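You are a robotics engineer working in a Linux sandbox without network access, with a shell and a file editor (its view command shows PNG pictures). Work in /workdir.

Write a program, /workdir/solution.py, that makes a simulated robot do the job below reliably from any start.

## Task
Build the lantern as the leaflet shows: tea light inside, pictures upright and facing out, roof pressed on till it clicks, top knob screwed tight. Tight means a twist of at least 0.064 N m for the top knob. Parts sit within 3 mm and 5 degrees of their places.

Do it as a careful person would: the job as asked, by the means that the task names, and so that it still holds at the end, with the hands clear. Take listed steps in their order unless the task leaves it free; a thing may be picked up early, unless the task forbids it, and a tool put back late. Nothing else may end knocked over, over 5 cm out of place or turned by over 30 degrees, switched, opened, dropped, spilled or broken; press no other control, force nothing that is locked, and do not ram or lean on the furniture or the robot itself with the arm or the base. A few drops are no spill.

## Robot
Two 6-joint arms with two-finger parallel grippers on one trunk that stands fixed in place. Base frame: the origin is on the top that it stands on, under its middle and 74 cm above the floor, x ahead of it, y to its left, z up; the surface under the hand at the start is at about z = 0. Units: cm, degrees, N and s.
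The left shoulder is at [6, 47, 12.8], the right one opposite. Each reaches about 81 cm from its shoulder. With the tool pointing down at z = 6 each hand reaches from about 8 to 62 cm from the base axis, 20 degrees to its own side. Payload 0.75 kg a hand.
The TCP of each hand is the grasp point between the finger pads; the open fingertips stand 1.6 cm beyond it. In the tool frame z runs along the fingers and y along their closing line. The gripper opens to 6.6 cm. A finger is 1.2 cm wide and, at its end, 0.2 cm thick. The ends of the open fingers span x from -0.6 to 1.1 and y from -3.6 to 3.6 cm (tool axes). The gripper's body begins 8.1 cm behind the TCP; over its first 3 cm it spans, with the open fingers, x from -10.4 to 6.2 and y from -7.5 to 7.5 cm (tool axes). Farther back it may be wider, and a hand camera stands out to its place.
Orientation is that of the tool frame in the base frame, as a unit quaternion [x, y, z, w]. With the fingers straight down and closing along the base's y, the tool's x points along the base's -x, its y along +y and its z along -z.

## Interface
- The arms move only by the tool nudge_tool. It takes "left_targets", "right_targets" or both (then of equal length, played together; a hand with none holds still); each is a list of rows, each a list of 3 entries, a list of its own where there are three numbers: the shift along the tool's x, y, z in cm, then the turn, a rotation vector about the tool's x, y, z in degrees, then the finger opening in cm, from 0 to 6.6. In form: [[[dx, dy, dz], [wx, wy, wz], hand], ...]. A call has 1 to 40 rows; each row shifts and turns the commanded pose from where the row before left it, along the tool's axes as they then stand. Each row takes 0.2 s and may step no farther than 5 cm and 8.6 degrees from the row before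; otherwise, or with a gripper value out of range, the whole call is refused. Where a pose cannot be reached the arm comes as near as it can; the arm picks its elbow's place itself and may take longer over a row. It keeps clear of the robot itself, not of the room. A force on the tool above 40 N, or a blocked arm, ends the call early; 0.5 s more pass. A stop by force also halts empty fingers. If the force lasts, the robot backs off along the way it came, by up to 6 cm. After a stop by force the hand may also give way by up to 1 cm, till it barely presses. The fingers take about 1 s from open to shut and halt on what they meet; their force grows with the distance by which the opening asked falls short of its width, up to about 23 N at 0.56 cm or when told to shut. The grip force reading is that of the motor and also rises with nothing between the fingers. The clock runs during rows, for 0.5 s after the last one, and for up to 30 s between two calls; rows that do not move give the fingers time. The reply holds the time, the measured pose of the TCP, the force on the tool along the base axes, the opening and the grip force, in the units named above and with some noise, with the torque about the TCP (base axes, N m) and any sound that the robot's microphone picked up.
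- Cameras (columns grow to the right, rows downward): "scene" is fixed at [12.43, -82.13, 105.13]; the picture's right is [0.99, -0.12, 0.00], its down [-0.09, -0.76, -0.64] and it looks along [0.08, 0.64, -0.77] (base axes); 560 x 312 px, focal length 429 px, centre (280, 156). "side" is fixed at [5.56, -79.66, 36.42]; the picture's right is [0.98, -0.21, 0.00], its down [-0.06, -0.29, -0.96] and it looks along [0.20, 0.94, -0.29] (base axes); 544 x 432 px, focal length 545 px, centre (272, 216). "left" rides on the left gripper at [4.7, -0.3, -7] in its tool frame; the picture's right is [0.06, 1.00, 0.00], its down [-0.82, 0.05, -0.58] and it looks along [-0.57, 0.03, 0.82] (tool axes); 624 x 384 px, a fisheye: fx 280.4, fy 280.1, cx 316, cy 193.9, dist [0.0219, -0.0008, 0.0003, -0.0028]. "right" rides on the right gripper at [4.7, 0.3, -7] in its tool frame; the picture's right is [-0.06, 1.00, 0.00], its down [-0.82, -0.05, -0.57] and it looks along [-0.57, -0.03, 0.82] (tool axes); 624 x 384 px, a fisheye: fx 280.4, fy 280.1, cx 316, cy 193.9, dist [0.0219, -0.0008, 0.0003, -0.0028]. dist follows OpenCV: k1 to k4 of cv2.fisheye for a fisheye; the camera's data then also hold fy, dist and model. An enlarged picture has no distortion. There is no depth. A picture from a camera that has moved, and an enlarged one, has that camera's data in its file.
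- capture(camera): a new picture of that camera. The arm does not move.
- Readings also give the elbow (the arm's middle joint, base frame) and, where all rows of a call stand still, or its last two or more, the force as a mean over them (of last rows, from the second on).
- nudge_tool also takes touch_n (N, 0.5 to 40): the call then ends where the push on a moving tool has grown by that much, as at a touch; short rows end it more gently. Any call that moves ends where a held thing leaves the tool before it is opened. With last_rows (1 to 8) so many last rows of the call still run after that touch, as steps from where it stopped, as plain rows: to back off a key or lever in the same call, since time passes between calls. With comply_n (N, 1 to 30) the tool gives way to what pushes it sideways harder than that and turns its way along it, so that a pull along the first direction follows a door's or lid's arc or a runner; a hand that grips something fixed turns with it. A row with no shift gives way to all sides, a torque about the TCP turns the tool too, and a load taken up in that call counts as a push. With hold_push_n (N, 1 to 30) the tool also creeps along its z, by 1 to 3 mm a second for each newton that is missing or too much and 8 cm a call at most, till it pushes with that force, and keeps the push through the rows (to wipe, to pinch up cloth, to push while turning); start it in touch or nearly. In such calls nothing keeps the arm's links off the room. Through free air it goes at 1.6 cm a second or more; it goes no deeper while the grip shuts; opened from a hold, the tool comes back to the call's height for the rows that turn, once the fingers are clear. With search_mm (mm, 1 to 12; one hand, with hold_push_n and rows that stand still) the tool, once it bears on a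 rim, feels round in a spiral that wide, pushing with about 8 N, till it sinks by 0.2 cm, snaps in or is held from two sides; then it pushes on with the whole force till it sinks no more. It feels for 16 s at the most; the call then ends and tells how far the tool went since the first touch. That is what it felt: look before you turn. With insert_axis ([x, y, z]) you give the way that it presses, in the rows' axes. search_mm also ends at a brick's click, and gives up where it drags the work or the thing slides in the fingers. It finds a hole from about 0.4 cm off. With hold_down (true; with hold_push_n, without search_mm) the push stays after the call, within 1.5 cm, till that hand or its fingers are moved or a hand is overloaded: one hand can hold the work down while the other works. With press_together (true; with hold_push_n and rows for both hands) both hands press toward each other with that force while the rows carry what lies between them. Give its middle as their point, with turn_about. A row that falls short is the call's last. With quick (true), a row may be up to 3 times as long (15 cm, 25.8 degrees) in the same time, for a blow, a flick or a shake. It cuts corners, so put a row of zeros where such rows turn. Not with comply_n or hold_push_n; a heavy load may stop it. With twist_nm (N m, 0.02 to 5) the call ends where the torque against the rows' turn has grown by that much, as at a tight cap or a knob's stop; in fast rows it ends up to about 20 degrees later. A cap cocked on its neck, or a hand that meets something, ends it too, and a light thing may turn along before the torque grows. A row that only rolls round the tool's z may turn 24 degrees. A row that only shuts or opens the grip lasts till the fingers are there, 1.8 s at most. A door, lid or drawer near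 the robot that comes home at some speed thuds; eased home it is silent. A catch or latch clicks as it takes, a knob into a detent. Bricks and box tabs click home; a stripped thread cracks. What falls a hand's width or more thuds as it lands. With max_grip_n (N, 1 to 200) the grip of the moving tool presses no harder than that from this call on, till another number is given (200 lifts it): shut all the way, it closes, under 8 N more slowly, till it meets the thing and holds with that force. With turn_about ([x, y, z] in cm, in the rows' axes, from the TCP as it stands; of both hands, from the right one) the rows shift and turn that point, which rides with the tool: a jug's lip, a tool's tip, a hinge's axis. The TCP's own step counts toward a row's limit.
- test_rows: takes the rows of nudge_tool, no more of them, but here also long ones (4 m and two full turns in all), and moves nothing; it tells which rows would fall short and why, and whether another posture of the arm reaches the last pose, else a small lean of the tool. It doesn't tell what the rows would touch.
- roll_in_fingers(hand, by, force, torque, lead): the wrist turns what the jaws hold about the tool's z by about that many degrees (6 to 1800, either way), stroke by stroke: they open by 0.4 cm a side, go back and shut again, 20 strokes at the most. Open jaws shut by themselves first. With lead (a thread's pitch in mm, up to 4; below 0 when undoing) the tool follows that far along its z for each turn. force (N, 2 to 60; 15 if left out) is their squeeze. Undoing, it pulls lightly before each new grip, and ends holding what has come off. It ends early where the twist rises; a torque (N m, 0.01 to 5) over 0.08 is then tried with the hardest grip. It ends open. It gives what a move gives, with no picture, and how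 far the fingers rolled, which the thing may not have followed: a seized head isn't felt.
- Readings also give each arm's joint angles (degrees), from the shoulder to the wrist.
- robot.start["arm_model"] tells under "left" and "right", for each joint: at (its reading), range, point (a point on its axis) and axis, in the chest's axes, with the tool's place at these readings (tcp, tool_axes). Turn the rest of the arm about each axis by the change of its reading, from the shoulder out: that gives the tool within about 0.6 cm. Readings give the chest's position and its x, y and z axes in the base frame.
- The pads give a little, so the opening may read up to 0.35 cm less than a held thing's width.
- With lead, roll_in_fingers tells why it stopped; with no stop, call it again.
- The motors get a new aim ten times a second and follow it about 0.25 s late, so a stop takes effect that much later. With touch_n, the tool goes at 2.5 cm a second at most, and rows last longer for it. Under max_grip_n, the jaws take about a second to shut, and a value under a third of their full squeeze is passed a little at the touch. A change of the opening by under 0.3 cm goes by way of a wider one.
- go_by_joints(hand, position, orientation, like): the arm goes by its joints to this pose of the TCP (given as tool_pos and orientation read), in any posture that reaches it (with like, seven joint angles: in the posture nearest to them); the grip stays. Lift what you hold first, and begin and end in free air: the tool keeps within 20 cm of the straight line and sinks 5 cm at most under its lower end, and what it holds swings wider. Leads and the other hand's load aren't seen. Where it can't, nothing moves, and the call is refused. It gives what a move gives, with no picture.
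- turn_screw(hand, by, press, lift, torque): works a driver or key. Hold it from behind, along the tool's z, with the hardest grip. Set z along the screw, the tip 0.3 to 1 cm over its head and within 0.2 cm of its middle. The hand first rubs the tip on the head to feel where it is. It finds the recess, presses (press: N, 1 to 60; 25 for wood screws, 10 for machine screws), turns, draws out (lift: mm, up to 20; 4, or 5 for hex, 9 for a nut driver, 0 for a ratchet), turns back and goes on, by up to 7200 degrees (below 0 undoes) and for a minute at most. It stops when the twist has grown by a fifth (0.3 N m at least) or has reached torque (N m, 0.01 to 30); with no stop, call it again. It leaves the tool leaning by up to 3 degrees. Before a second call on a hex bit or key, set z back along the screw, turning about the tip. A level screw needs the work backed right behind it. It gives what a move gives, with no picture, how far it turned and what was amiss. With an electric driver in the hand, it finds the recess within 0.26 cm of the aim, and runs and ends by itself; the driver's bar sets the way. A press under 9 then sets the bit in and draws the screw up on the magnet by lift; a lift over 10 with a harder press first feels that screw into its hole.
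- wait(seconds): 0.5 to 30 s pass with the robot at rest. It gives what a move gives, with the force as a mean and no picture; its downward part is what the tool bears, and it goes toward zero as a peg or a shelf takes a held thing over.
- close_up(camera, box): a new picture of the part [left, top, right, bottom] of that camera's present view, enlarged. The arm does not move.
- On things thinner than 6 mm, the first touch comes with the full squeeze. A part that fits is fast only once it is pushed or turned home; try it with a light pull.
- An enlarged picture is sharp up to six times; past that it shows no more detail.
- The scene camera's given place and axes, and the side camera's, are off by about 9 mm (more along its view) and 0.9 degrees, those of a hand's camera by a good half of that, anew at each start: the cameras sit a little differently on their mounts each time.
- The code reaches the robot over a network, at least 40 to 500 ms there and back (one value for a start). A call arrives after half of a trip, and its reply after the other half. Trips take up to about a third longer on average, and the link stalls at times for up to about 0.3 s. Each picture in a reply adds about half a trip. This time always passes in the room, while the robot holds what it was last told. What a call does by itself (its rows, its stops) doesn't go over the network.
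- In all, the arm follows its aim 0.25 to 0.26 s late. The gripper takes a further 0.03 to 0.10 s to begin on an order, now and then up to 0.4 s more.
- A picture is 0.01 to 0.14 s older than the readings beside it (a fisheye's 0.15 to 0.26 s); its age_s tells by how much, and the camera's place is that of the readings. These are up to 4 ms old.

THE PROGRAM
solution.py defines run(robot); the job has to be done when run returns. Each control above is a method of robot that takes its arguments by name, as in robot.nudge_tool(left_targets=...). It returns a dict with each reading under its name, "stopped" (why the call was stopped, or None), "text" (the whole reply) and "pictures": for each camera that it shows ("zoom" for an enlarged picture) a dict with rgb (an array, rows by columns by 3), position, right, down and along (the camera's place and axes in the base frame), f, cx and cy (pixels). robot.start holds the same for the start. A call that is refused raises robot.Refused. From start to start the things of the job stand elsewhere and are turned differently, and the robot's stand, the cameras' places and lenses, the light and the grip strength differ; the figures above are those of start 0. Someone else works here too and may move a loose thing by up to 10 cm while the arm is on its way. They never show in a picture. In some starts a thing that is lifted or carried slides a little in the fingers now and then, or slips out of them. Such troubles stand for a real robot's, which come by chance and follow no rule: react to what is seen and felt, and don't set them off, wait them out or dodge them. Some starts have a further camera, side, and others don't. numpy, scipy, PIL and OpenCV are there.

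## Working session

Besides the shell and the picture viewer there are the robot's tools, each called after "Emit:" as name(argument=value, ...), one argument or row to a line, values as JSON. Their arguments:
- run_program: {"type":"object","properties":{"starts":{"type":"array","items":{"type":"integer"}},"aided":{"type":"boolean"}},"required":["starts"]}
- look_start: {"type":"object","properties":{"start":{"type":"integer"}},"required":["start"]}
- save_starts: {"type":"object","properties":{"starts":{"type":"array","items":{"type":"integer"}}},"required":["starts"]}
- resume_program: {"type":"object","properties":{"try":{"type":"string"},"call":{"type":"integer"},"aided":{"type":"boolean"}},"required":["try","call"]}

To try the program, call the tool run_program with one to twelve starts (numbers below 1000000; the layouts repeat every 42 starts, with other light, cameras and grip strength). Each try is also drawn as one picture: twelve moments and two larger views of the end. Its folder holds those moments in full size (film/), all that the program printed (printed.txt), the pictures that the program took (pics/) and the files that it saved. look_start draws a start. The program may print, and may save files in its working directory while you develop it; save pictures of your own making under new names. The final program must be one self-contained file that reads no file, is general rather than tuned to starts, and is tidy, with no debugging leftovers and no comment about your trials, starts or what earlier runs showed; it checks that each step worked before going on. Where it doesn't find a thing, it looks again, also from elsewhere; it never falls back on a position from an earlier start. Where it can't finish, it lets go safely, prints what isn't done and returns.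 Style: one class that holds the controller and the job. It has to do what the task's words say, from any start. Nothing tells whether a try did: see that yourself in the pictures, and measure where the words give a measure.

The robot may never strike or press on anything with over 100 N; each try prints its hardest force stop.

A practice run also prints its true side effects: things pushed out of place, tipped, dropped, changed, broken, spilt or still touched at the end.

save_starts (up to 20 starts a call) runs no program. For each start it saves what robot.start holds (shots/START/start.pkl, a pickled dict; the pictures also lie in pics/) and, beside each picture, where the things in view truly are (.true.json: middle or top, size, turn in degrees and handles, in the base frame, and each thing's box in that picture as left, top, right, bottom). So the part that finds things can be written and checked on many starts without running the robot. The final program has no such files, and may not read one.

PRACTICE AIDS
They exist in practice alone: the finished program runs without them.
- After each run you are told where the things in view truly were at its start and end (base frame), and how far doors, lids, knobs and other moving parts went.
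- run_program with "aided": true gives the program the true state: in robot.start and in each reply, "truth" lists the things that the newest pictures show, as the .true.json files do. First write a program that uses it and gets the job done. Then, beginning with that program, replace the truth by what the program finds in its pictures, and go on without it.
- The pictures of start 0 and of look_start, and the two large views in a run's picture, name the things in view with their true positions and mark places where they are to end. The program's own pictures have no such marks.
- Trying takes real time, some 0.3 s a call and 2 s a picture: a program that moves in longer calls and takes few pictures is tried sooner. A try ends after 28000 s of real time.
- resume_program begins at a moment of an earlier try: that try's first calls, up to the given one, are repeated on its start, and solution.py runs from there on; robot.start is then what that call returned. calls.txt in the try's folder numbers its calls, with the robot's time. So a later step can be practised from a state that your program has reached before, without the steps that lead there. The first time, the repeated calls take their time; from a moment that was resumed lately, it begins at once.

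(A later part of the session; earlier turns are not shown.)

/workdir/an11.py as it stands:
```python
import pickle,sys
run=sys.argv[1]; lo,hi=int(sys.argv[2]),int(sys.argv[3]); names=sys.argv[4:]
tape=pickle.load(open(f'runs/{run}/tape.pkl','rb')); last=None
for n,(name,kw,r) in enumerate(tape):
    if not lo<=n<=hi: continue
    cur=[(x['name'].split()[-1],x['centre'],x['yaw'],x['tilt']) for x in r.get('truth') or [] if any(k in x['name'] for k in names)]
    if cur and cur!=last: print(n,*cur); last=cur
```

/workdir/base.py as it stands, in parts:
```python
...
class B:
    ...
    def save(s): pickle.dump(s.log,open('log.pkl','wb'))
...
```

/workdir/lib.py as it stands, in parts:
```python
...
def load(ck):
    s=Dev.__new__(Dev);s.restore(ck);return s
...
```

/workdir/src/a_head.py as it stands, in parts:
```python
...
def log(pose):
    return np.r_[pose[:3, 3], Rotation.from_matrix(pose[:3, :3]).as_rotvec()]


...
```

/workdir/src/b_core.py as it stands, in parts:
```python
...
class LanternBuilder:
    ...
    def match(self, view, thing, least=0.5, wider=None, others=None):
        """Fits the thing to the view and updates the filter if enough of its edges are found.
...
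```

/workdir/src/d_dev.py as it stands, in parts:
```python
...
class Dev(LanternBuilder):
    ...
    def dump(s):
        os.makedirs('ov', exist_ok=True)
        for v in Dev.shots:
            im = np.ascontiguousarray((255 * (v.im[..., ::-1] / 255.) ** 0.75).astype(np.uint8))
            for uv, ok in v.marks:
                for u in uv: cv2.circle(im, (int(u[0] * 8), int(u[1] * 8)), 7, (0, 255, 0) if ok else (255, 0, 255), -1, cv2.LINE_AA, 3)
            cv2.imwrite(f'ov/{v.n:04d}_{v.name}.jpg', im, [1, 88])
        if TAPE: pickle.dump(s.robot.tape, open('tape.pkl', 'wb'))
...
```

View /tmp/v.png

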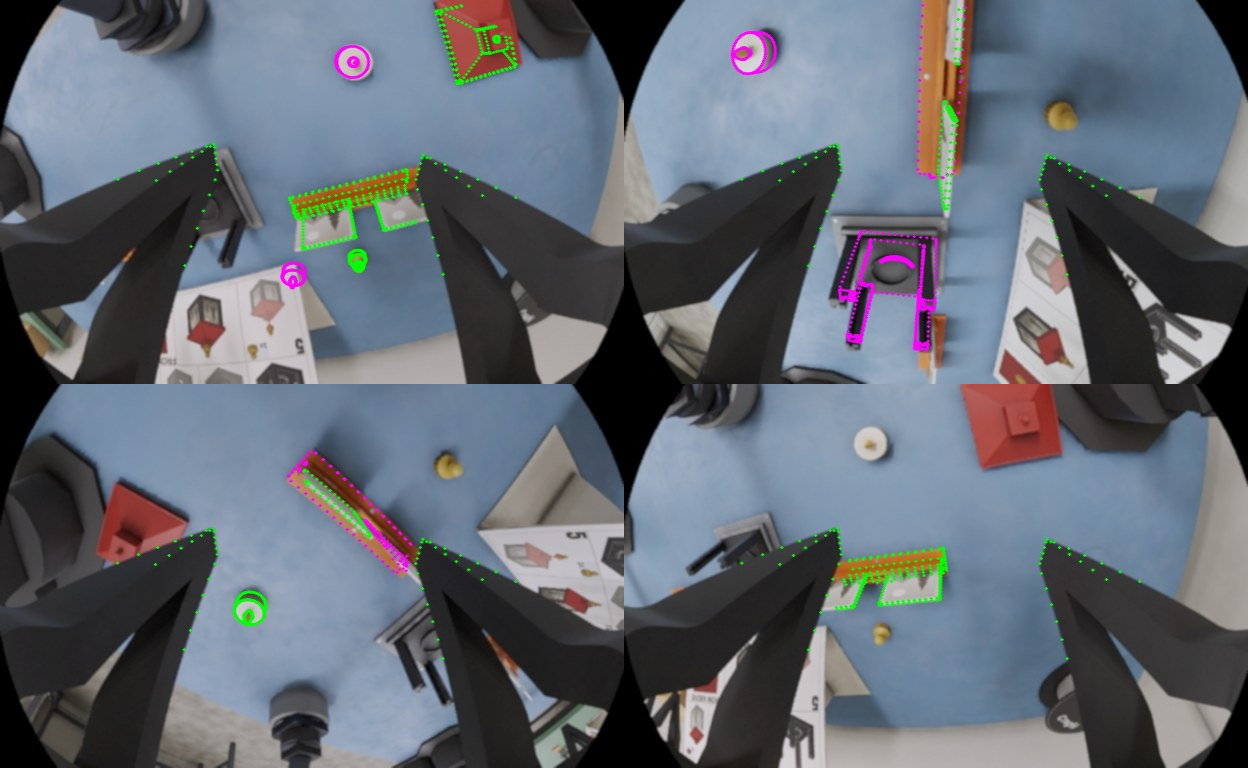

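```bash
cd /workdir && cat > an17.py <<'E'
import glob,re,sys,numpy as np
rows=[]
for d in sorted(glob.glob('runs/03[12]_*')):
    phase='survey'
    for l in open(d+'/log.txt'):
        if l.startswith('== checkpoint s1'): phase='work'
        m=re.match(r'\s+m\[(\d+)\] (\w) f(\d+) (.{9}) (ok|NO) sup ([\d.]+) n (\d+) chi (\d+)',l)
        if m: rows.append((d[5:],phase,int(m[1]),m[2],int(m[3]),m[4].strip(),m[5],float(m[6]),int(m[7]),int(m[8])))
import pickle; pickle.dump(rows,open('/tmp/rows.pkl','wb'))
for ph in('survey','work'):
  for name in('fingers','rack','frame','nest','panel','tea light','roof','top knob'):
    r=[x for x in rows if x[1]==ph and x[5]==name and x[6]=='ok' and x[0]!='032_start31']
    if r: print(ph,name,len(r),'sup',np.percentile([x[7] for x in r],[0,2,10,50]).round(2),'chi',np.percentile([x[9] for x in r],[50,90,98,100]))
print([(x[0][4:],x[2],x[5],x[7],x[9]) for x in rows if x[1]=='survey' and x[6]=='ok' and x[9]>15 and x[0]!='032_start31'])
from collections import Counter
print(Counter(x[0] for x in rows if x[1]=='survey' and x[6]=='NO' and x[5] in('rack','frame','nest','panel')))
print('work high chi',[(x[0][4:],x[2],x[5],x[6],x[7],x[9]) for x in rows if x[1]=='work' and x[9]>35 and x[0]!='032_start31'])
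E
python3 an17.py
```

```text
survey fingers 189 sup [0.61 0.66 0.79 0.91] chi [ 0.    4.    8.48 10.  ]
survey rack 202 sup [0.56 0.59 0.62 0.76] chi [ 1.  5.  9. 15.]
survey frame 138 sup [0.6  0.65 0.76 0.85] chi [ 2.    5.    6.26 13.  ]
survey nest 163 sup [0.79 0.82 0.87 0.93] chi [ 2.    6.8  11.52 14.  ]
survey panel 480 sup [0.56 0.61 0.72 0.91] chi [1. 3. 5. 8.]
survey tea light 23 sup [0.71 0.73 0.75 0.81] chi [1.   1.   4.24 6.  ]
survey roof 18 sup [0.74 0.74 0.82 0.94] chi [ 3.    7.6   9.66 10.  ]
survey top knob 23 sup [0.65 0.68 0.79 0.91] chi [0. 0. 1. 1.]
work fingers 181 sup [0.61 0.62 0.78 0.92] chi [0.  0.  1.4 4. ]
work rack 671 sup [0.5  0.61 0.77 0.92] chi [ 1.  3.  8. 18.]
work frame 1568 sup [0.28 0.54 0.63 0.78] chi [ 3.   12.   25.66 56.  ]
work nest 2075 sup [0.5  0.58 0.69 0.89] chi [ 1.  5. 11. 29.]
work panel 1046 sup [0.06 0.42 0.6  0.95] chi [ 0.  3.  7. 45.]
work tea light 285 sup [0.26 0.48 0.76 0.92] chi [ 1.   16.   38.64 52.  ]
work roof 1032 sup [0.54 0.7  0.86 0.96] chi [ 3.   9.9 17.  48. ]
work top knob 913 sup [0.4  0.55 0.66 0.79] chi [ 0.    6.   11.76 24.  ]
[]
Counter({'032_start31': 8, '031_start4': 4, '031_start6': 4, '031_start14': 3, '031_start19': 3, '032_start19': 3, '031_start22': 2, '031_start24': 2, '031_start25': 2, '032_start30': 2, '031_start23': 1, '032_start24': 1, '032_start26': 1, '032_start27': 1, '032_start29': 1, '032_start32': 1, '032_start35': 1})
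work high chi [('start14', 71, 'tea light', 'ok', 0.96, 47), ('start16', 228, 'frame', 'NO', 0.63, 62), ('start19', 55, 'tea light', 'NO', 0.92, 79), ('start19', 1073, 'roof', 'ok', 0.56, 47), ('start20', 44, 'frame', 'ok', 0.72, 56), ('start20', 67, 'frame', 'NO', 0.5, 45), ('start20', 67, 'tea light', 'ok', 0.93, 52), ('start21', 46, 'frame', 'NO', 0.79, 64), ('start21', 55, 'frame', 'NO', 0.47, 49), ('start21', 67, 'frame', 'NO', 0.35, 36), ('start22', 50, 'frame', 'ok', 0.85, 39), ('start22', 72, 'tea light', 'ok', 0.95, 49), ('start23', 68, 'frame', 'ok', 0.7, 39), ('start23', 68, 'tea light', 'ok', 0.85, 41), ('start25', 43, 'frame', 'NO', 0.72, 74), ('start25', 53, 'frame', 'NO', 0.41, 38), ('start6', 69, 'tea light', 'ok', 0.81, 46), ('start7', 42, 'frame', 'ok', 0.76, 48), ('start7', 65, 'frame', 'ok', 0.78, 50), ('start19', 574, 'roof', 'ok', 0.59, 48), ('start26', 73, 'tea light', 'ok', 0.96, 40), ('start28', 47, 'frame', 'ok', 0.89, 43), ('start30', 27, 'tea light', 'ok', 0.85, 38), ('start30', 287, 'panel', 'ok', 0.77, 45), ('start35', 413, 'roof', 'ok', 0.82, 37)]
```

```bash
cd /workdir && grep -n -E "^##|Setback|^== |W\[" runs/032_start30/log.txt | cut -c1-175 | head -90
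```

```text
1:== checkpoint s0 call 0 clock 0.0
2:## [0] look_out left [14. 14. 25.]
12:## [3] look_out left [26. 16. 22.]
19:## [5] look_out left [28. 26. 23.]
30:## [9] look_out left [16. 28. 26.]
39:## [12] look_out right [ 14. -14.  25.]
50:## [16] look_out right [ 26. -16.  22.]
60:## [18] look_out right [ 28. -26.  23.]
69:## [21] look_out right [ 16. -28.  26.]
76:== checkpoint s1 call 23 clock 49.6
85:## [23] grasp tea light left at [ 29.38  21.72   0.01  -0.01   0.   165.  ] grip [  0.21   0.     2.68   0.   175.     0.  ]
113:   W[48] tea light True [ 0.06  0.07 10.69  0.29 -0.11 -0.13] hand [0.5  0.01 2.58] [ -4.8   -0.03 -57.09]
114:## [48] line_up
128:   W[57] tea light True [-0.29 -0.08  1.58  0.22 -0.17 -0.71] hand [0.5  0.01 2.59] [ -4.9   -0.15 -57.09]
137:## [65] leave [ 0.08 -0.07  0.09 -0.13 -0.11 -0.03]
146:   W[71] tea light True [-0.07  0.08  0.08  0.3   0.69  0.2 ] hand [ 1.34 -0.05 12.29] [ -5.2    0.52 -57.06]
147:== checkpoint s2 call 71 clock 125.2
156:## [71] grasp panel left at [  24.16   20.01    0.41   -0.62   -0.23 -179.5 ] grip [  0.     0.65   7.96 127.28 127.28  -0.  ]
183:   W[95] panel True [ 0.21  0.13 10.74  0.53 -0.81  0.2 ] hand [-0.69  0.01  7.95] [  0.22  -0.04 -57.3 ]
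184:## [95] line_up
194:   W[100] panel True [-0.02 -0.    8.82  0.24 -0.29 -0.41] hand [-0.69  0.01  7.95] [  0.22  -0.09 -57.3 ]
206:   W[107] panel True [-0.04  0.04  7.23  0.11  0.2  -0.18] hand [-0.7   0.01  8.06] [  0.12  -0.05 -57.3 ]
218:## [118] leave [ 0.06  0.07  0.13  0.1   0.13 -0.12]
227:   W[123] panel True [ 0.01  0.01  0.07  0.07 -0.27 -0.03] hand [-0.92  0.24 11.41] [  1.25  -0.63 -57.28]
228:== checkpoint s3 call 123 clock 197.4
237:## [123] grasp panel left at [  24.08   30.04    0.39   -0.36   -0.25 -179.47] grip [  0.     0.65   7.96 127.28 127.28  -0.  ]
264:   W[147] panel True [-0.01 -0.19 10.72 -0.21 -0.52  0.15] hand [-0.67 -0.    7.72] [ -0.02  -0.03 -57.3 ]
265:## [147] line_up
275:   W[152] panel True [ 0.05  0.06  8.52  0.09 -0.27  0.94] hand [-0.69  0.07  7.81] [ -0.05  -0.11 -57.3 ]
288:   W[160] panel True [ 0.01 -0.1   7.44 -0.31  0.14  0.11] hand [-0.72  0.06  7.79] [  0.18  -0.08 -57.3 ]
300:## [171] leave [ 0.03 -0.06  0.07 -0.03  0.1   0.15]
309:   W[177] panel True [ 0.04  0.04  0.09  0.2  -0.54 -0.51] hand [-0.88 -0.07 11.59] [  0.38   0.08 -57.29]
310:== checkpoint s4 call 177 clock 270.1
319:## [177] grasp panel right at [  24.44  -10.03    0.42   -0.49    0.01 -179.55] grip [   0.     -0.65    7.96 -127.28  127.28    0.  ]
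346:   W[202] panel True [-0.04  0.25 11.41 -0.11  0.62 -0.99] hand [-0.53  0.01  7.81] [ -0.56   0.11 -57.29]
347:## [202] line_up
357:   W[207] panel True [-0.05 -0.01  8.57 -0.19 -0.29 -0.  ] hand [-0.53  0.01  7.81] [ -0.52   0.11 -57.29]
366:   W[211] panel True [ 0.04  0.04  7.27  0.17 -0.63  0.29] hand [-0.55  0.01  7.83] [ -0.41   0.04 -57.29]
379:## [223] leave [ 0.01  0.1   0.15  0.01  0.25 -0.09]
388:   W[229] panel True [ 0.05 -0.    0.08 -0.03 -0.19 -0.08] hand [-1.07  0.25 11.44] [  0.37  -1.09 -57.28]
389:== checkpoint s5 call 229 clock 343.6
398:## [229] grasp panel right at [  24.55  -20.06    0.4    -0.27    0.04 -179.4 ] grip [  0.     0.87   7.99 123.13 123.13  -8.61]
424:   W[252] panel True [-0.08  0.   11.31 -0.67  0.06 -0.35] hand [0.33 0.   7.99] [ -8.12   0.39 -56.72]
425:## [252] line_up
435:   W[257] panel True [-0.13  0.02  8.76  0.18 -0.14 -0.24] hand [ 0.32 -0.    7.99] [ -8.08   0.22 -56.72]
446:   W[263] panel True [ 0.02 -0.05  7.23  0.21 -0.1  -0.03] hand [0.33 0.   7.99] [ -8.11   0.12 -56.72]
459:## [275] leave [-0.09 -0.05  0.07 -0.22  0.05  0.05]
468:   W[281] panel True [ 0.03 -0.23  0.5   1.44  2.87 -0.78] hand [ 0.28 -0.69 11.91] [ -8.23   3.77 -56.58]
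475:   W[283] panel True [ 0.12 -0.25  0.67  1.28  2.94 -0.79] hand [ 0.25 -0.68 11.91] [ -8.12   3.76 -56.59]
490:Setback: the panel sits too high
491:== checkpoint b283 call 283 clock 413.2
520:## [287] grasp panel left at [ 15.58   5.04   2.5   -3.76   2.46 179.65] grip [   0.     -0.65    7.96 -127.28  127.28    0.  ]
544:   W[311] panel True [-0.03 -0.35 10.51 -3.54  0.46  0.71] hand [-0.66 -0.04  7.87] [ -2.69   0.44 -57.23]
545:## [311] line_up
553:   W[314] panel True [-0.02 -0.01  8.8  -2.55 -0.1  -0.19] hand [-0.67 -0.06  7.95] [ -2.78   0.46 -57.23]
567:   W[323] panel True [-0.04  0.04  8.74  0.5  -0.06 -0.1 ] hand [-0.69 -0.08  8.01] [ -2.9    0.48 -57.22]
590:       ok = super().watch(arm, thing); print(f'   W[{s.robot.n}]', thing.name, ok, tw(inv(s.frame.pose @ thing.goal) @ thing.pose), 'hand', tw(inv(arm.pose) @ thing.pose)[
595:Setback: the frame can't be seen in its place
596:== checkpoint b333 call 333 clock 476.6
626:   W[340] panel False [-0.25 -0.41 10.62 -0.29  0.25  0.1 ] hand [-0.69 -0.08  8.01] [ -2.89   0.47 -57.22]
627:## [340] line_up
638:   W[346] panel False [0.01 0.08 9.02 0.09 0.05 0.14] hand [-0.69 -0.08  8.01] [ -2.89   0.47 -57.22]
646:## [353] line_up
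653:   W[355] panel False [ 0.1  -0.27  8.28 -0.54 -0.05 -0.05] hand [-0.69 -0.08  8.01] [ -2.88   0.47 -57.22]
667:   W[364] panel False [-0.08  0.19  7.52  0.49 -0.04  0.16] hand [-0.69 -0.08  8.01] [ -2.89   0.47 -57.22]
672:## [368] leave [-0.06  0.22  5.56  0.83  0.24 -0.19]
687:Setback: the panel sticks above its seat
688:== checkpoint b368 call 368 clock 513.0
718:   W[375] panel True [-0.1  -0.49 10.64 -0.61  1.1   1.04] hand [-0.69 -0.17  7.98] [ -2.73  -0.33 -57.23]
719:## [375] line_up
729:   W[381] panel True [-0.01 -0.01  8.81  0.19  0.28  0.05] hand [-0.69 -0.17  7.98] [ -2.58  -0.52 -57.24]
741:   W[388] panel True [-0.02 -0.03  7.35  0.24 -0.   -0.23] hand [-0.68 -0.15  7.98] [ -2.4   -0.55 -57.24]
746:## [392] leave [ 0.02  0.18  5.1   0.57 -0.07  0.24]
761:Setback: the panel sticks above its seat
762:== checkpoint b392 call 392 clock 537.8
792:   W[399] panel True [-0.14 -0.38 10.5  -0.78  0.41  0.28] hand [-0.69 -0.2   7.97] [ -2.37  -0.42 -57.25]
793:## [399] line_up
803:   W[404] panel True [ 0.    0.02  8.99  0.44  0.01 -0.27] hand [-0.69 -0.18  7.97] [ -2.3   -0.44 -57.25]
816:   W[412] panel True [-0.03  0.07  7.43 -0.04 -0.08 -0.11] hand [-0.72 -0.16  7.97] [ -2.23  -0.47 -57.25]
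821:## [416] leave [0.01 0.14 5.07 0.38 0.11 0.21]
836:Setback: the panel sticks above its seat
837:== checkpoint b416 call 416 clock 562.4
867:   W[423] panel True [-0.14 -0.38 10.44 -0.57  0.51  0.03] hand [-0.67 -0.22  7.97] [ -2.3   -0.4  -57.25]
868:## [423] line_up
879:   W[429] panel True [ 0.06  0.12  8.82  0.19 -0.15 -0.01] hand [-0.67 -0.19  7.97] [ -2.21  -0.38 -57.25]
891:   W[436] panel True [-0.04 -0.02  7.48 -0.08 -0.06  0.12] hand [-0.68 -0.18  7.97] [ -2.27  -0.28 -57.25]
896:## [440] leave [-0.01  0.08  5.    0.52 -0.01 -0.05]
911:Setback: the panel sticks above its seat
912:== checkpoint b440 call 440 clock 587.1
943:   W[447] panel True [-0.49 -0.54 10.82 -0.6   0.61  6.55] hand [-0.52  0.18  7.67] [ -2.59  -0.44 -57.24]
```

```bash
cd /workdir && sed -n 446,545p runs/032_start30/log.txt | cut -c1-175; python3 an11.py 032_start30 255 300 panel frame
```

```text
   W[263] panel True [ 0.02 -0.05  7.23  0.21 -0.1  -0.03] hand [0.33 0.   7.99] [ -8.11   0.12 -56.72]
    st[264] -0.80 off [ 0.03  0.02  6.42  0.3  -0.17  0.01] lag [-0.   -0.06  0.15] F [1.6, 9.3, 2.9] 0.19
    st[265] -0.80 off [-0.02  0.02  5.2   0.23 -0.1  -0.09] lag [-0.04 -0.06  0.56] F [3.0, 11.0, 0.9] 0.19
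    st[266] -0.80 off [ 0.   -0.02  4.48 -0.   -0.02 -0.06] lag [-0.03 -0.08  0.47] F [2.3, 12.4, 1.5] 0.19
    st[267] -0.80 off [-0.    0.05  3.86 -0.   -0.03 -0.19] lag [-0.03 -0.03  0.3 ] F [3.2, 10.8, 2.0] 0.19
    st[268] -0.80 off [-0.04 -0.01  3.31 -0.32  0.12 -0.17] lag [-0.05 -0.02  0.05] F [3.0, 8.3, 1.8] 0.19
    st[269] -0.80 off [-0.08 -0.03  2.71 -0.56  0.2  -0.14] lag [-0.09  0.   -0.15] F [0.9, 2.4, 2.0] 0.19
    st[270] -0.80 off [-0.09 -0.09  2.4  -0.64  0.32  0.35] lag [-0.13 -0.02 -0.62] F [1.1, 2.6, 5.2] 0.19
    st[271] -0.80 off [-0.11 -0.05  1.65 -0.63  0.32  0.38] lag [-0.16  0.01 -0.67] F [0.2, 0.9, 3.0] 0.19
    st[272] -0.80 off [-0.11  0.04  0.69  0.01  0.3   0.09] lag [-0.2   0.04 -0.52] F [0.3, -2.8, 1.4] 0.19
    st[273] -0.36 off [-0.11 -0.01  0.5   0.02  0.3   0.09] lag [-0.25  0.01 -0.68] F [0.9, 0.3, 3.3] 0.19
    st[274] -0.24 off [-0.07 -0.07  0.2  -0.22  0.05  0.04] lag [-0.25 -0.03 -0.62] F [0.4, 1.5, 3.3] 0.19
    st[275] -0.20 off [-0.09 -0.05  0.07 -0.22  0.05  0.05] lag [-0.31 -0.04 -0.69] F [1.4, 3.8, 7.9] 0.19
## [275] leave [-0.09 -0.05  0.07 -0.22  0.05  0.05]
    st[278]  1.00 off [-0.21 -0.22  0.39 -0.9   0.21  0.08] lag [-0.08  0.2   0.34] F [-1.5, -6.6, -4.2] 1.67
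    st[279]  4.00 off [-0.23 -0.04  3.59 -1.58  0.46  0.3 ] lag [0.07 0.14 1.12] F [1.1, 8.2, -1.2] 1.67
   m[280] r f528 nest      ok sup 0.92 n 98 chi 8 [ 0.5   0.05 -0.87 -0.11 -0.33 -0.02]
   m[280] r f528 frame     NO sup 0.51 n 301 chi 8 [-0.45 -0.08  0.24 -0.99  0.26  0.17]
   m[280] r f528 panel     ok sup 0.80 n 38 chi 13 [ 0.18 -0.16  0.55  1.57  2.81 -0.8 ]
   m[281] l f719 nest      ok sup 0.57 n 117 chi 2 [-0.   -0.01 -0.03 -0.11 -0.09  0.  ]
   m[281] l f719 frame     ok sup 0.54 n 343 chi 1 [ 0.02  0.03  0.07 -0.15 -0.17  0.35]
   m[281] l f719 panel     NO sup 0.35 n 54 chi 15 [-0.31 -1.5  -0.54 -0.15  1.2   2.36]
   W[281] panel True [ 0.03 -0.23  0.5   1.44  2.87 -0.78] hand [ 0.28 -0.69 11.91] [ -8.23   3.77 -56.58]
   m[282] r f553 nest      ok sup 0.82 n 92 chi 11 [ 0.07 -0.03 -0.19  0.08  0.12  0.02]
   m[282] r f553 frame     NO sup 0.51 n 313 chi 9 [-0.46 -0.12  0.03 -1.96  0.04  0.15]
   m[282] r f553 panel     ok sup 0.51 n 67 chi 6 [ 0.35  0.71  0.29  4.9  -0.2  -5.32]
   m[283] l f719 nest      ok sup 0.57 n 117 chi 2 [-0.   -0.   -0.02 -0.08 -0.05 -0.  ]
   m[283] l f719 frame     ok sup 0.55 n 350 chi 0 [ 0.02  0.02  0.04 -0.1  -0.19  0.28]
   m[283] l f719 panel     NO sup 0.34 n 62 chi 20 [-0.63 -1.72 -0.29 -1.57 -1.61  0.31]
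   W[283] panel True [ 0.12 -0.25  0.67  1.28  2.94 -0.79] hand [ 0.25 -0.68 11.91] [ -8.12   3.76 -56.59]
   Traceback (most recent call last):
     File "solution.py", line 1454, in go
       try: step(*a)
            ~~~~^^^^
     File "solution.py", line 1323, in set_panel
       self.leave(arm, 1.4, 5)
       ~~~~~~~~~~^^^^^^^^^^^^^
     File "solution.py", line 1472, in leave
       print(f'## [{s.robot.n}] leave', tw(inv(s.frame.pose @ arm.load.goal) @ arm.load.pose)); super().leave(arm, *a)
                                                                                                ~~~~~~~~~~~~~^^^^^^^^^
     File "solution.py", line 1221, in leave
       raise RuntimeError(f"the {thing.name} sits too high")
   RuntimeError: the panel sits too high
   
Setback: the panel sits too high
== checkpoint b283 call 283 clock 413.2
   TRUE electric tea light [19.4, 5.1, 3.8] yaw -157.0 tilt 0
   TRUE picture panel [19.4, 8.8, 5.8] yaw 180.0 tilt 0
   TRUE picture panel [23.2, 5.0, 5.8] yaw 90.0 tilt 0
   TRUE picture panel [19.4, 1.2, 5.8] yaw 0.0 tilt 0
   TRUE picture panel [15.6, 5.1, 5.8] yaw -90.0 tilt 0
   TRUE lantern roof [33.5, 44.0, 2.8] yaw -70.0 tilt 0
   TRUE top knob [29.6, 10.6, 1.7] yaw -118.0 tilt 0
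   TRUE lantern frame [19.4, 5.1, 5.1] yaw -90.0 tilt 0
   m[284] l f280 fingers   ok sup 0.81 n 48 chi 0 [-0.   -0.01  0.    0.03  0.01 -0.  ]
   m[284] l f280 frame     ok sup 0.62 n 349 chi 1 [-0.02 -0.   -0.01 -0.01 -0.15  0.12]
   m[284] l f280 nest      ok sup 0.70 n 85 chi 1 [ 0.02  0.02 -0.01  0.04  0.02 -0.05]
   m[284] l f280 rack      NO sup 0.25 n 219 chi 4 [ 0.13 -0.01  0.02  0.01 -0.03  0.14]
   m[284] l f280 panel     NO sup 0.17 n 36 chi 0 [-0.01 -0.02 -0.01 -0.15 -0.1   0.01]
    st[285]  1.00 off [-0.03  0.06  0.89  0.24 -0.09  0.05] lag [0.11 0.08 1.19] F [0.5, 0.4, -5.3] 1.67
    st[286]  5.72 off [ 0.02  0.02  7.08  0.93 -0.39  0.12] lag [0.23 0.14 0.44] F [-1.0, -7.5, -4.8] 1.67
   m[287] r f280 fingers   ok sup 0.88 n 48 chi 4 [ 0.03  0.01  0.    0.05 -0.03  0.05]
   m[287] r f280 frame     ok sup 0.74 n 404 chi 3 [-0.46 -0.    0.42  0.07  0.22  0.31]
   m[287] r f280 nest      ok sup 0.97 n 43 chi 4 [ 0.07 -0.06 -0.03 -0.01 -0.15  0.16]
   m[287] r f280 rack      ok sup 0.87 n 66 chi 1 [ 0.07 -0.03 -0.01  0.05  0.1   0.01]
   m[287] r f280 panel     ok sup 0.77 n 42 chi 45 [-0.27  0.09  0.08  0.2  -0.97  0.4 ]
   TRUE electric tea light [19.4, 5.1, 3.8] yaw -157.0 tilt 0
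   TRUE picture panel [19.4, 8.8, 5.8] yaw 180.0 tilt 0
   TRUE picture panel [23.2, 5.0, 5.8] yaw 90.0 tilt 0
   TRUE picture panel [19.4, 1.2, 5.8] yaw 0.0 tilt 0
   TRUE picture panel [15.6, 5.1, 5.8] yaw -90.0 tilt 0
   TRUE lantern roof [33.5, 44.0, 2.8] yaw -70.0 tilt 0
   TRUE top knob [29.6, 10.6, 1.7] yaw -118.0 tilt 0
   TRUE lantern frame [19.4, 5.1, 5.1] yaw -90.0 tilt 0
## [287] grasp panel left at [ 15.58   5.04   2.5   -3.76   2.46 179.65] grip [   0.     -0.65    7.96 -127.28  127.28    0.  ]
   m[290] l f633 panel     ok sup 0.64 n 28 chi 0 [-0.37 -0.37  0.1   0.09  0.09  0.76]
    st[291] -1.57 off [-0.09  0.4   4.9   0.35  0.2  -0.42] lag [-0.23  0.01 -0.07] F [-0.4, -1.3, 3.9] 2.56
    st[292] -0.84 off [-0.05  0.18  4.11  0.33  0.23 -0.34] lag [-0.21  0.01 -0.13] F [0.7, -1.7, 4.0] 2.56
    st[293] -0.37 off [-0.01  0.09  3.76  0.15 -0.08 -0.07] lag [-0.22  0.03 -0.14] F [-0.3, -0.7, 3.9] 2.56
    st[294] -0.20 off [ 0.02 -0.01  3.59  0.07 -0.16 -0.05] lag [-0.2  -0.02 -0.16] F [0.7, -1.1, 4.0] 2.56
    st[295] -0.20 off [-0.08 -0.06  3.41 -0.12  0.02  0.44] lag [-0.27 -0.05 -0.19] F [0.4, -0.7, 3.4] 2.56
   m[296] l f537 panel     ok sup 0.63 n 29 chi 0 [-0.09 -0.21  0.03  0.03  0.    0.02]
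    st[297] -1.17 off [ 0.02 -0.02  2.23 -0.17  0.09  0.33] lag [-0.22 -0.06 -0.14] F [0.9, -1.6, 3.8] 2.56
    st[298] -0.44 off [ 0.01  0.05  1.81 -0.    0.1  -0.27] lag [-0.2  -0.01 -0.17] F [0.7, -0.6, 3.5] 2.56
    st[299] -0.20 off [ 0.    0.    1.61  0.15  0.11 -0.24] lag [-0.19 -0.04 -0.16] F [0.3, -1.3, 3.2] 2.56
    st[300] -0.20 off [ 0.04 -0.06  1.46 -0.02  0.12 -0.24] lag [-0.15 -0.09 -0.21] F [-0.2, -0.6, 3.8] 2.56
   m[301] l f461 panel     ok sup 0.60 n 30 chi 0 [-0.04 -0.2   0.01  0.05  0.    0.08]
    st[302] -0.88 off [ 0.04  0.18  0.63  0.09 -0.24 -0.17] lag [-0.17  0.04 -0.26] F [0.3, -0.9, 2.8] 2.56
    st[303] -0.38 off [ 0.06  0.09  0.2   0.07 -0.22 -0.13] lag [-0.14  0.06 -0.2 ] F [0.1, -1.0, 3.5] 2.56
    st[304] -0.20 off [-0.02  0.01 -0.   -0.19 -0.13  0.2 ] lag [-0.18  0.07 -0.21] F [-0.1, -0.9, 3.8] 2.56
    st[306]  1.00 off [-0.1   0.06  0.21  0.42  0.08 -0.09] lag [-0.04 -0.02  0.74] F [-0.7, -0.6, -6.1] 0.17
    st[307] 10.00 off [ 0.07  0.23  9.58  1.78 -0.07  0.36] lag [-0.04 -0.1   1.32] F [0.1, -0.9, -5.5] 0.17
   m[310] l f813 nest      ok sup 0.86 n 36 chi 1 [-0.18 -0.21 -0.2  -0.03  0.14 -0.52]
   m[310] l f813 frame     ok sup 0.60 n 272 chi 2 [-0.02 -0.    0.14 -0.05  0.57  0.74]
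   m[310] l f813 panel     ok sup 0.76 n 32 chi 4 [ 0.1   0.03 -0.74 -3.92 -0.69 -0.63]
   m[311] r f387 nest      ok sup 0.66 n 187 chi 1 [ 0.08  0.23  0.32  0.39 -0.12 -0.35]
   m[311] r f387 frame     ok sup 0.76 n 296 chi 1 [ 0.08  0.13 -0.    0.04  0.14  0.13]
   m[311] r f387 panel     NO sup 0.42 n 57 chi 8 [ 0.18  0.64 -0.91  3.04 -0.84 -1.12]
   W[311] panel True [-0.03 -0.35 10.51 -3.54  0.46  0.71] hand [-0.66 -0.04  7.87] [ -2.69   0.44 -57.23]
## [311] line_up
255 ('panel', [19.4, 8.8, 5.8], 179.0, 0) ('panel', [23.2, 4.9, 5.8], 90.0, 0) ('panel', [19.4, 1.2, 5.8], 0.0, 0) ('panel', [15.8, 5.0, 14.4], -91.0, 0) ('frame', [19.5, 5.0, 5.1], -90.0, 0)
257 ('panel', [19.4, 8.8, 5.8], 179.0, 0) ('panel', [23.2, 4.9, 5.8], 90.0, 0) ('panel', [19.4, 1.2, 5.8], 0.0, 0) ('panel', [15.8, 5.0, 14.3], -91.0, 0) ('frame', [19.5, 5.0, 5.1], -90.0, 0)
258 ('panel', [19.4, 8.8, 5.8], 179.0, 0) ('panel', [23.2, 4.9, 5.8], 90.0, 0) ('panel', [19.4, 1.2, 5.8], 0.0, 0) ('panel', [15.6, 5.0, 14.1], -90.0, 0) ('frame', [19.5, 5.0, 5.1], -90.0, 0)
259 ('panel', [19.4, 8.8, 5.8], 179.0, 0) ('panel', [23.2, 4.9, 5.8], 90.0, 0) ('panel', [19.4, 1.2, 5.8], 0.0, 0) ('panel', [15.6, 5.0, 13.7], -90.0, 0) ('frame', [19.5, 5.0, 5.1], -90.0, 0)
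260 ('panel', [19.4, 8.8, 5.8], 180.0, 0) ('panel', [23.2, 4.9, 5.8], 90.0, 0) ('panel', [19.4, 1.2, 5.8], 0.0, 0) ('panel', [15.6, 5.0, 13.2], -90.0, 0) ('frame', [19.4, 5.0, 5.1], -90.0, 0)
261 ('panel', [19.4, 8.8, 5.8], 180.0, 0) ('panel', [23.2, 4.9, 5.8], 90.0, 0) ('panel', [19.4, 1.2, 5.8], 0.0, 0) ('panel', [15.6, 5.0, 12.9], -90.0, 0) ('frame', [19.4, 5.0, 5.1], -90.0, 0)
264 ('panel', [19.4, 8.8, 5.8], 180.0, 0) ('panel', [23.2, 4.9, 5.8], 90.0, 0) ('panel', [19.4, 1.2, 5.8], 0.0, 0) ('panel', [15.6, 5.0, 12.0], -90.0, 0) ('frame', [19.4, 5.0, 5.1], -90.0, 0)
265 ('panel', [19.4, 8.8, 5.8], 180.0, 0) ('panel', [23.2, 4.9, 5.8], 90.0, 0) ('panel', [19.4, 1.2, 5.8], 0.0, 0) ('panel', [15.6, 5.0, 10.8], -90.0, 0) ('frame', [19.4, 5.0, 5.1], -90.0, 0)
266 ('panel', [19.4, 8.8, 5.8], 180.0, 0) ('panel', [23.2, 4.9, 5.8], 90.0, 0) ('panel', [19.4, 1.2, 5.8], 0.0, 0) ('panel', [15.6, 5.0, 10.1], -90.0, 0) ('frame', [19.4, 5.0, 5.1], -90.0, 0)
267 ('panel', [19.4, 8.8, 5.8], 180.0, 0) ('panel', [23.2, 4.9, 5.8], 90.0, 0) ('panel', [19.4, 1.2, 5.8], 0.0, 0) ('panel', [15.6, 5.0, 9.5], -90.0, 0) ('frame', [19.4, 5.0, 5.1], -90.0, 0)
268 ('panel', [19.4, 8.8, 5.8], 180.0, 0) ('panel', [23.2, 4.9, 5.8], 90.0, 0) ('panel', [19.4, 1.2, 5.8], 0.0, 0) ('panel', [15.6, 5.0, 9.0], -90.0, 0) ('frame', [19.4, 5.0, 5.1], -90.0, 0)
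269 ('panel', [19.4, 8.8, 5.8], 180.0, 0) ('panel', [23.2, 4.9, 5.8], 90.0, 0) ('panel', [19.4, 1.2, 5.8], 0.0, 0) ('panel', [15.6, 5.0, 8.4], -90.0, 1) ('frame', [19.4, 5.0, 5.1], -90.0, 0)
270 ('panel', [19.4, 8.8, 5.8], 180.0, 0) ('panel', [23.2, 5.0, 5.8], 90.0, 0) ('panel', [19.4, 1.2, 5.8], 0.0, 0) ('panel', [15.6, 5.1, 8.1], -90.0, 1) ('frame', [19.4, 5.1, 5.1], -90.0, 0)
271 ('panel', [19.4, 8.8, 5.8], 180.0, 0) ('panel', [23.2, 5.0, 5.8], 90.0, 0) ('panel', [19.4, 1.2, 5.8], 0.0, 0) ('panel', [15.6, 5.1, 7.3], -90.0, 1) ('frame', [19.4, 5.1, 5.1], -90.0, 0)
272 ('panel', [19.4, 8.8, 5.8], 180.0, 0) ('panel', [23.2, 5.0, 5.8], 90.0, 0) ('panel', [19.4, 1.2, 5.8], 0.0, 0) ('panel', [15.6, 5.0, 6.4], -90.0, 0) ('frame', [19.4, 5.0, 5.1], -90.0, 0)
273 ('panel', [19.4, 8.8, 5.8], 180.0, 0) ('panel', [23.2, 5.0, 5.8], 90.0, 0) ('panel', [19.4, 1.2, 5.8], 0.0, 0) ('panel', [15.6, 5.0, 6.2], -90.0, 0) ('frame', [19.4, 5.0, 5.1], -90.0, 0)
274 ('panel', [19.4, 8.8, 5.8], 180.0, 0) ('panel', [23.2, 5.0, 5.8], 90.0, 0) ('panel', [19.4, 1.2, 5.8], 0.0, 0) ('panel', [15.6, 5.1, 5.9], -90.0, 0) ('frame', [19.4, 5.1, 5.1], -90.0, 0)
275 ('panel', [19.4, 8.8, 5.8], 180.0, 0) ('panel', [23.2, 5.0, 5.8], 90.0, 0) ('panel', [19.4, 1.2, 5.7], 0.0, 0) ('panel', [15.6, 5.1, 5.8], -90.0, 0) ('frame', [19.4, 5.1, 5.1], -90.0, 0)
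276 ('panel', [19.4, 8.8, 5.8], 180.0, 0) ('panel', [23.2, 5.0, 5.8], 90.0, 0) ('panel', [19.4, 1.2, 5.8], 0.0, 0) ('panel', [15.6, 5.1, 5.8], -90.0, 0) ('frame', [19.4, 5.1, 5.1], -90.0, 0)
```

```bash
cd /workdir && cat > ovs.py <<'E'
import sys,glob
from PIL import Image
run=sys.argv[1]; ns=[int(x) for x in sys.argv[2:]]
fs=[f for n in ns for f in glob.glob(f'runs/{run}/ov/{n:04d}_*.jpg')]
ims=[Image.open(f) for f in fs]; ims=[im.resize((int(im.width*440/im.height),440)) if im.width<1.3*im.height else im for im in ims]
w=max(i.width for i in ims); h=max(i.height for i in ims); c=min(len(ims),3 if w<500 else 2)
W=Image.new('RGB',(w*c,h*((len(ims)+c-1)//c)))
for i,im in enumerate(ims): W.paste(im,((i%c)*w,(i//c)*h))
W.save('/tmp/v.png'); print([f.split('/')[-1] for f in fs])
E
python3 ovs.py 032_start30 262 263 280 281 282 283
```

```text
['0262_right.jpg', '0263_left.jpg', '0280_right.jpg', '0281_left.jpg', '0282_right.jpg', '0283_left.jpg']
```

View /tmp/v.png

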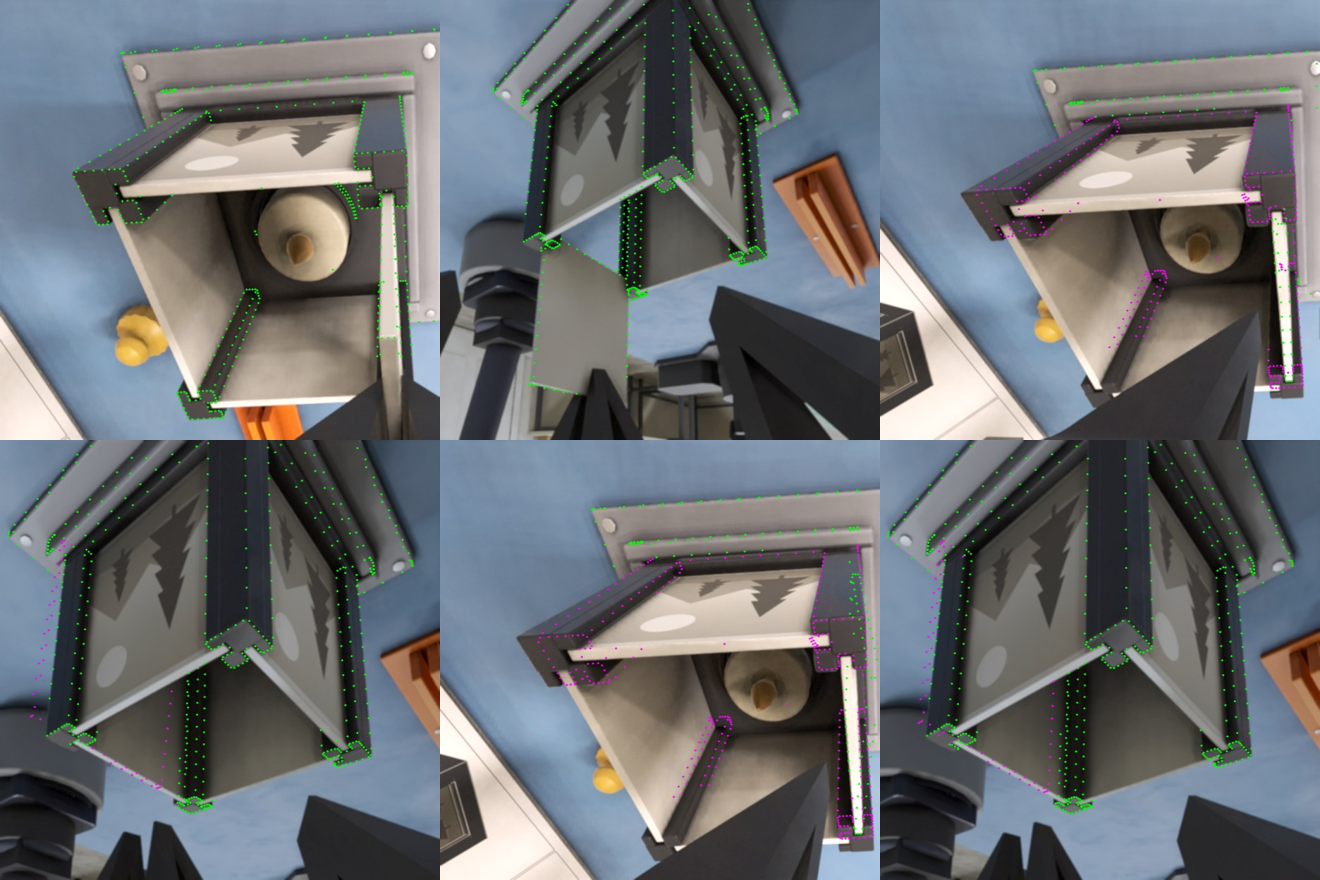

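```bash
cd /workdir && python3 - <<'E'
import pickle
from collections import Counter
rows=pickle.load(open('/tmp/rows.pkl','rb'))
by={}
for x in rows:
    if x[1]=='work' and x[4]>300: by.setdefault((x[0],x[2]),{})[x[5]]=x
c=Counter()
for k,v in by.items():
    if 'frame' in v: c[('roofon' if 'top knob' in v else 'roof' if 'roof' in v else 'panel' if 'panel' in v else 'light',v.get('nest',[0]*7)[6],v['frame'][6])]+=1
for k in sorted(c,key=str): print(k,c[k])
E
grep -h -B3 -A1 -E "frame +(ok|NO) sup .* chi (3[5-9]|[4-9][0-9]) " runs/03[12]_start{20,21,22,25,7,28}/log.txt 2>/dev/null | cut -c1-150 | grep -v st.*off | head -40;  grep -h -B3 -E "tea light (ok|NO) sup .* chi (3[5-9]|[4-9][0-9]) " runs/03[12]_start{14,19,22,26}/log.txt 2>/dev/null | cut -c1-150 | head -30
```

```text
('light', 'NO', 'NO') 18
('light', 'NO', 'ok') 4
('light', 'ok', 'NO') 28
('light', 'ok', 'ok') 236
('light', 0, 'NO') 1
('panel', 'NO', 'ok') 9
('panel', 'ok', 'NO') 35
('panel', 'ok', 'ok') 726
('panel', 0, 'ok') 18
('roof', 'ok', 'ok') 84
('roof', 0, 'NO') 3
('roofon', 'NO', 'ok') 10
('roofon', 'ok', 'ok') 390
   m[43] l f654 frame     ok sup 0.68 n 360 chi 2 [ 0.03  0.01 -0.    0.02  0.14  0.16]
   m[43] l f654 tea light ok sup 0.89 n 133 chi 0 [-0.02  0.02  0.03 -0.02  0.55 -0.21]
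   m[44] r f496 nest      ok sup 0.82 n 204 chi 1 [ 0.04 -0.15  0.36  0.06 -0.27 -0.13]
   m[44] r f496 frame     ok sup 0.72 n 371 chi 56 [ 0.08  0.14 -0.26 -0.19  0.06 -0.09]
   m[44] r f496 tea light NO sup 0.15 n 65 chi 10 [-0.37  0.25 -1.07 -5.51 -2.48 -0.06]
--
   m[66] l f634 frame     ok sup 0.69 n 565 chi 2 [-0.02  0.03 -0.01  0.02 -0.03  0.03]
   m[66] l f634 tea light ok sup 0.94 n 131 chi 1 [-0.06 -0.04  0.12 -0.26  0.34 -0.09]
   m[67] r f753 nest      ok sup 0.85 n 190 chi 6 [ 0.01 -0.09  0.09 -0.04  0.02 -0.22]
   m[67] r f753 frame     NO sup 0.50 n 372 chi 45 [ 0.02  0.1  -0.15 -0.2   0.02 -0.07]
   m[67] r f753 tea light ok sup 0.93 n 42 chi 52 [ 0.03 -0.01 -0.32 -0.09 -0.54 -0.02]
--
   m[45] l f586 frame     ok sup 0.79 n 393 chi 2 [ 0.05  0.01  0.    0.04 -0.11  0.12]
   m[45] l f586 tea light ok sup 0.86 n 130 chi 0 [-0.02  0.01 -0.   -0.32  0.55 -0.66]
   m[46] r f501 nest      ok sup 0.82 n 197 chi 2 [-0.04 -0.29  0.29  0.41  0.18 -0.48]
   m[46] r f501 frame     NO sup 0.79 n 436 chi 64 [ 0.11  0.15 -0.27 -0.14  0.05 -0.1 ]
   m[46] r f501 tea light NO sup 0.23 n 81 chi 12 [ -0.9   -0.17  -0.41  -6.62 -10.09   0.85]
--
   m[54] l f389 frame     ok sup 0.85 n 216 chi 2 [ 0.05  0.   -0.02 -0.05 -0.11  0.01]
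   m[54] l f389 tea light ok sup 0.88 n 130 chi 0 [-0.    0.    0.01  0.09 -0.09 -0.41]
   m[55] r f741 nest      ok sup 0.88 n 190 chi 1 [-0.   -0.03 -0.01 -0.15  0.08 -0.15]
   m[55] r f741 frame     NO sup 0.47 n 270 chi 49 [ 0.05  0.1  -0.17 -0.19  0.03 -0.13]
   m[55] r f741 tea light ok sup 0.95 n 30 chi 15 [-0.04 -0.01 -0.1   0.05 -0.16 -0.1 ]
--
   m[66] l f544 frame     ok sup 0.75 n 603 chi 3 [ 0.03 -0.01 -0.03  0.05  0.08  0.2 ]
   m[66] l f544 tea light ok sup 0.96 n 131 chi 2 [-0.07 -0.03  0.2  -0.12  0.89  0.61]
   m[67] r f743 nest      ok sup 0.86 n 191 chi 0 [ 0.01 -0.01  0.04 -0.01  0.05 -0.06]
   m[67] r f743 frame     NO sup 0.35 n 436 chi 36 [ 0.05  0.07 -0.15 -0.21  0.1   0.05]
   m[67] r f743 tea light ok sup 0.90 n 42 chi 1 [ 0.11  0.04 -0.41  0.28 -1.31 -1.06]
--
   m[49] l f645 frame     ok sup 0.59 n 325 chi 3 [ 0.05 -0.03 -0.    0.11  0.18  0.19]
   m[49] l f645 tea light ok sup 0.83 n 132 chi 0 [ 0.    0.01  0.01 -0.01  0.8  -0.07]
   m[50] r f497 nest      ok sup 0.61 n 197 chi 3 [ 0.6  -0.54  0.13 -0.49 -0.89 -0.64]
   m[50] r f497 frame     ok sup 0.85 n 429 chi 39 [ 0.04  0.12 -0.17  0.15  0.62  0.19]
   m[50] r f497 tea light NO sup 0.18 n 57 chi 9 [-0.44  0.28 -0.9  -5.69 -3.65  0.1 ]
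--
   m[42] l f606 frame     ok sup 0.80 n 263 chi 1 [-0.01  0.02  0.   -0.31 -0.04 -0.02]
   m[42] l f606 tea light ok sup 0.87 n 134 chi 0 [-0.03  0.02 -0.01  0.22  0.45  0.67]
   m[43] r f485 nest      ok sup 0.78 n 197 chi 2 [-0.04 -0.42  0.13  0.3   0.31 -0.53]
   m[43] r f485 frame     NO sup 0.72 n 442 chi 74 [ 0.14  0.15 -0.29 -0.23  0.11 -0.13]
   m[70] l f567 tea light ok sup 0.92 n 133 chi 2 [-0.11  0.02  0.2  -0.49  0.83  0.22]
   m[71] r f765 nest      ok sup 0.79 n 187 chi 7 [-0.03 -0.06  0.09 -0.15 -0.08 -0.07]
   m[71] r f765 frame     ok sup 0.82 n 441 chi 31 [ 0.04  0.07 -0.13  0.17  0.19  0.01]
   m[71] r f765 tea light ok sup 0.96 n 46 chi 47 [ 0.02 -0.05 -0.26  0.1  -0.31 -0.53]
--
    st[54] -0.20 off [ 0.08 -0.03  1.63  0.15 -0.05  0.02] lag [-0.35 -0.01 -0.15] F [0.2, -1.5, 3.5] 3.56
   m[55] l f385 nest      ok sup 0.93 n 51 chi 1 [-0.12 -0.03  0.16 -0.1  -0.13 -0.08]
   m[55] l f385 frame     ok sup 0.61 n 226 chi 9 [-0.01 -0.02 -0.04  0.02  0.46 -0.03]
   m[55] l f385 tea light NO sup 0.92 n 132 chi 79 [-0.53  0.19  0.2   5.87 -0.23 -4.78]
--
    st[57]  0.60 off [-0.26  0.13  1.24  1.6   0.57 -1.11] lag [-0.14 -0.09  0.85] F [2.5, -7.3, -1.5] 3.56
   m[58] l f388 nest      ok sup 0.89 n 46 chi 0 [-0.03  0.02 -0.    0.02 -0.09  0.  ]
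   m[58] l f388 frame     ok sup 0.63 n 230 chi 5 [-0.01 -0.01 -0.03  0.02  0.34 -0.04]
   m[58] l f388 tea light ok sup 0.91 n 131 chi 35 [ 0.01 -0.05  0.13  2.97 -1.54 -0.63]
--
   m[520] l f627 tea light ok sup 0.97 n 133 chi 2 [-0.12  0.01  0.16 -0.03  0.75  0.24]
   m[521] r f1095 nest      ok sup 0.84 n 168 chi 2 [-0.03 -0.05  0.04  0.02  0.05 -0.05]
   m[521] r f1095 frame     ok sup 0.89 n 582 chi 2 [ 0.02  0.01 -0.01  0.05  0.07  0.08]
   m[521] r f1095 tea light ok sup 0.87 n 127 chi 35 [ 0.11 -0.08 -0.2  -0.02 -0.62 -0.47]
--
   m[71] l f588 tea light ok sup 0.91 n 130 chi 2 [-0.12  0.03  0.17  0.14  0.85 -0.86]
   m[72] r f768 nest      ok sup 0.82 n 187 chi 7 [-0.02 -0.09  0.1  -0.17  0.06 -0.16]
   m[72] r f768 frame     ok sup 0.85 n 419 chi 34 [ 0.03  0.09 -0.14  0.11  0.21  0.05]
   m[72] r f768 tea light ok sup 0.95 n 44 chi 49 [ 0.04 -0.06 -0.28 -0.02 -0.77  1.21]
--
   m[72] r f514 tea light ok sup 0.93 n 131 chi 3 [-0.2  -0.08  0.19  0.34  0.59  0.  ]
   m[73] l f872 nest      ok sup 0.83 n 147 chi 2 [-0.    0.06  0.01  0.11  0.01  0.11]
   m[73] l f872 frame     ok sup 0.78 n 288 chi 1 [ 0.04 -0.08 -0.07 -0.14  0.57 -0.24]
   m[73] l f872 tea light ok sup 0.96 n 45 chi 40 [ 0.06  0.03 -0.23 -0.4  -0.01 -0.01]
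```

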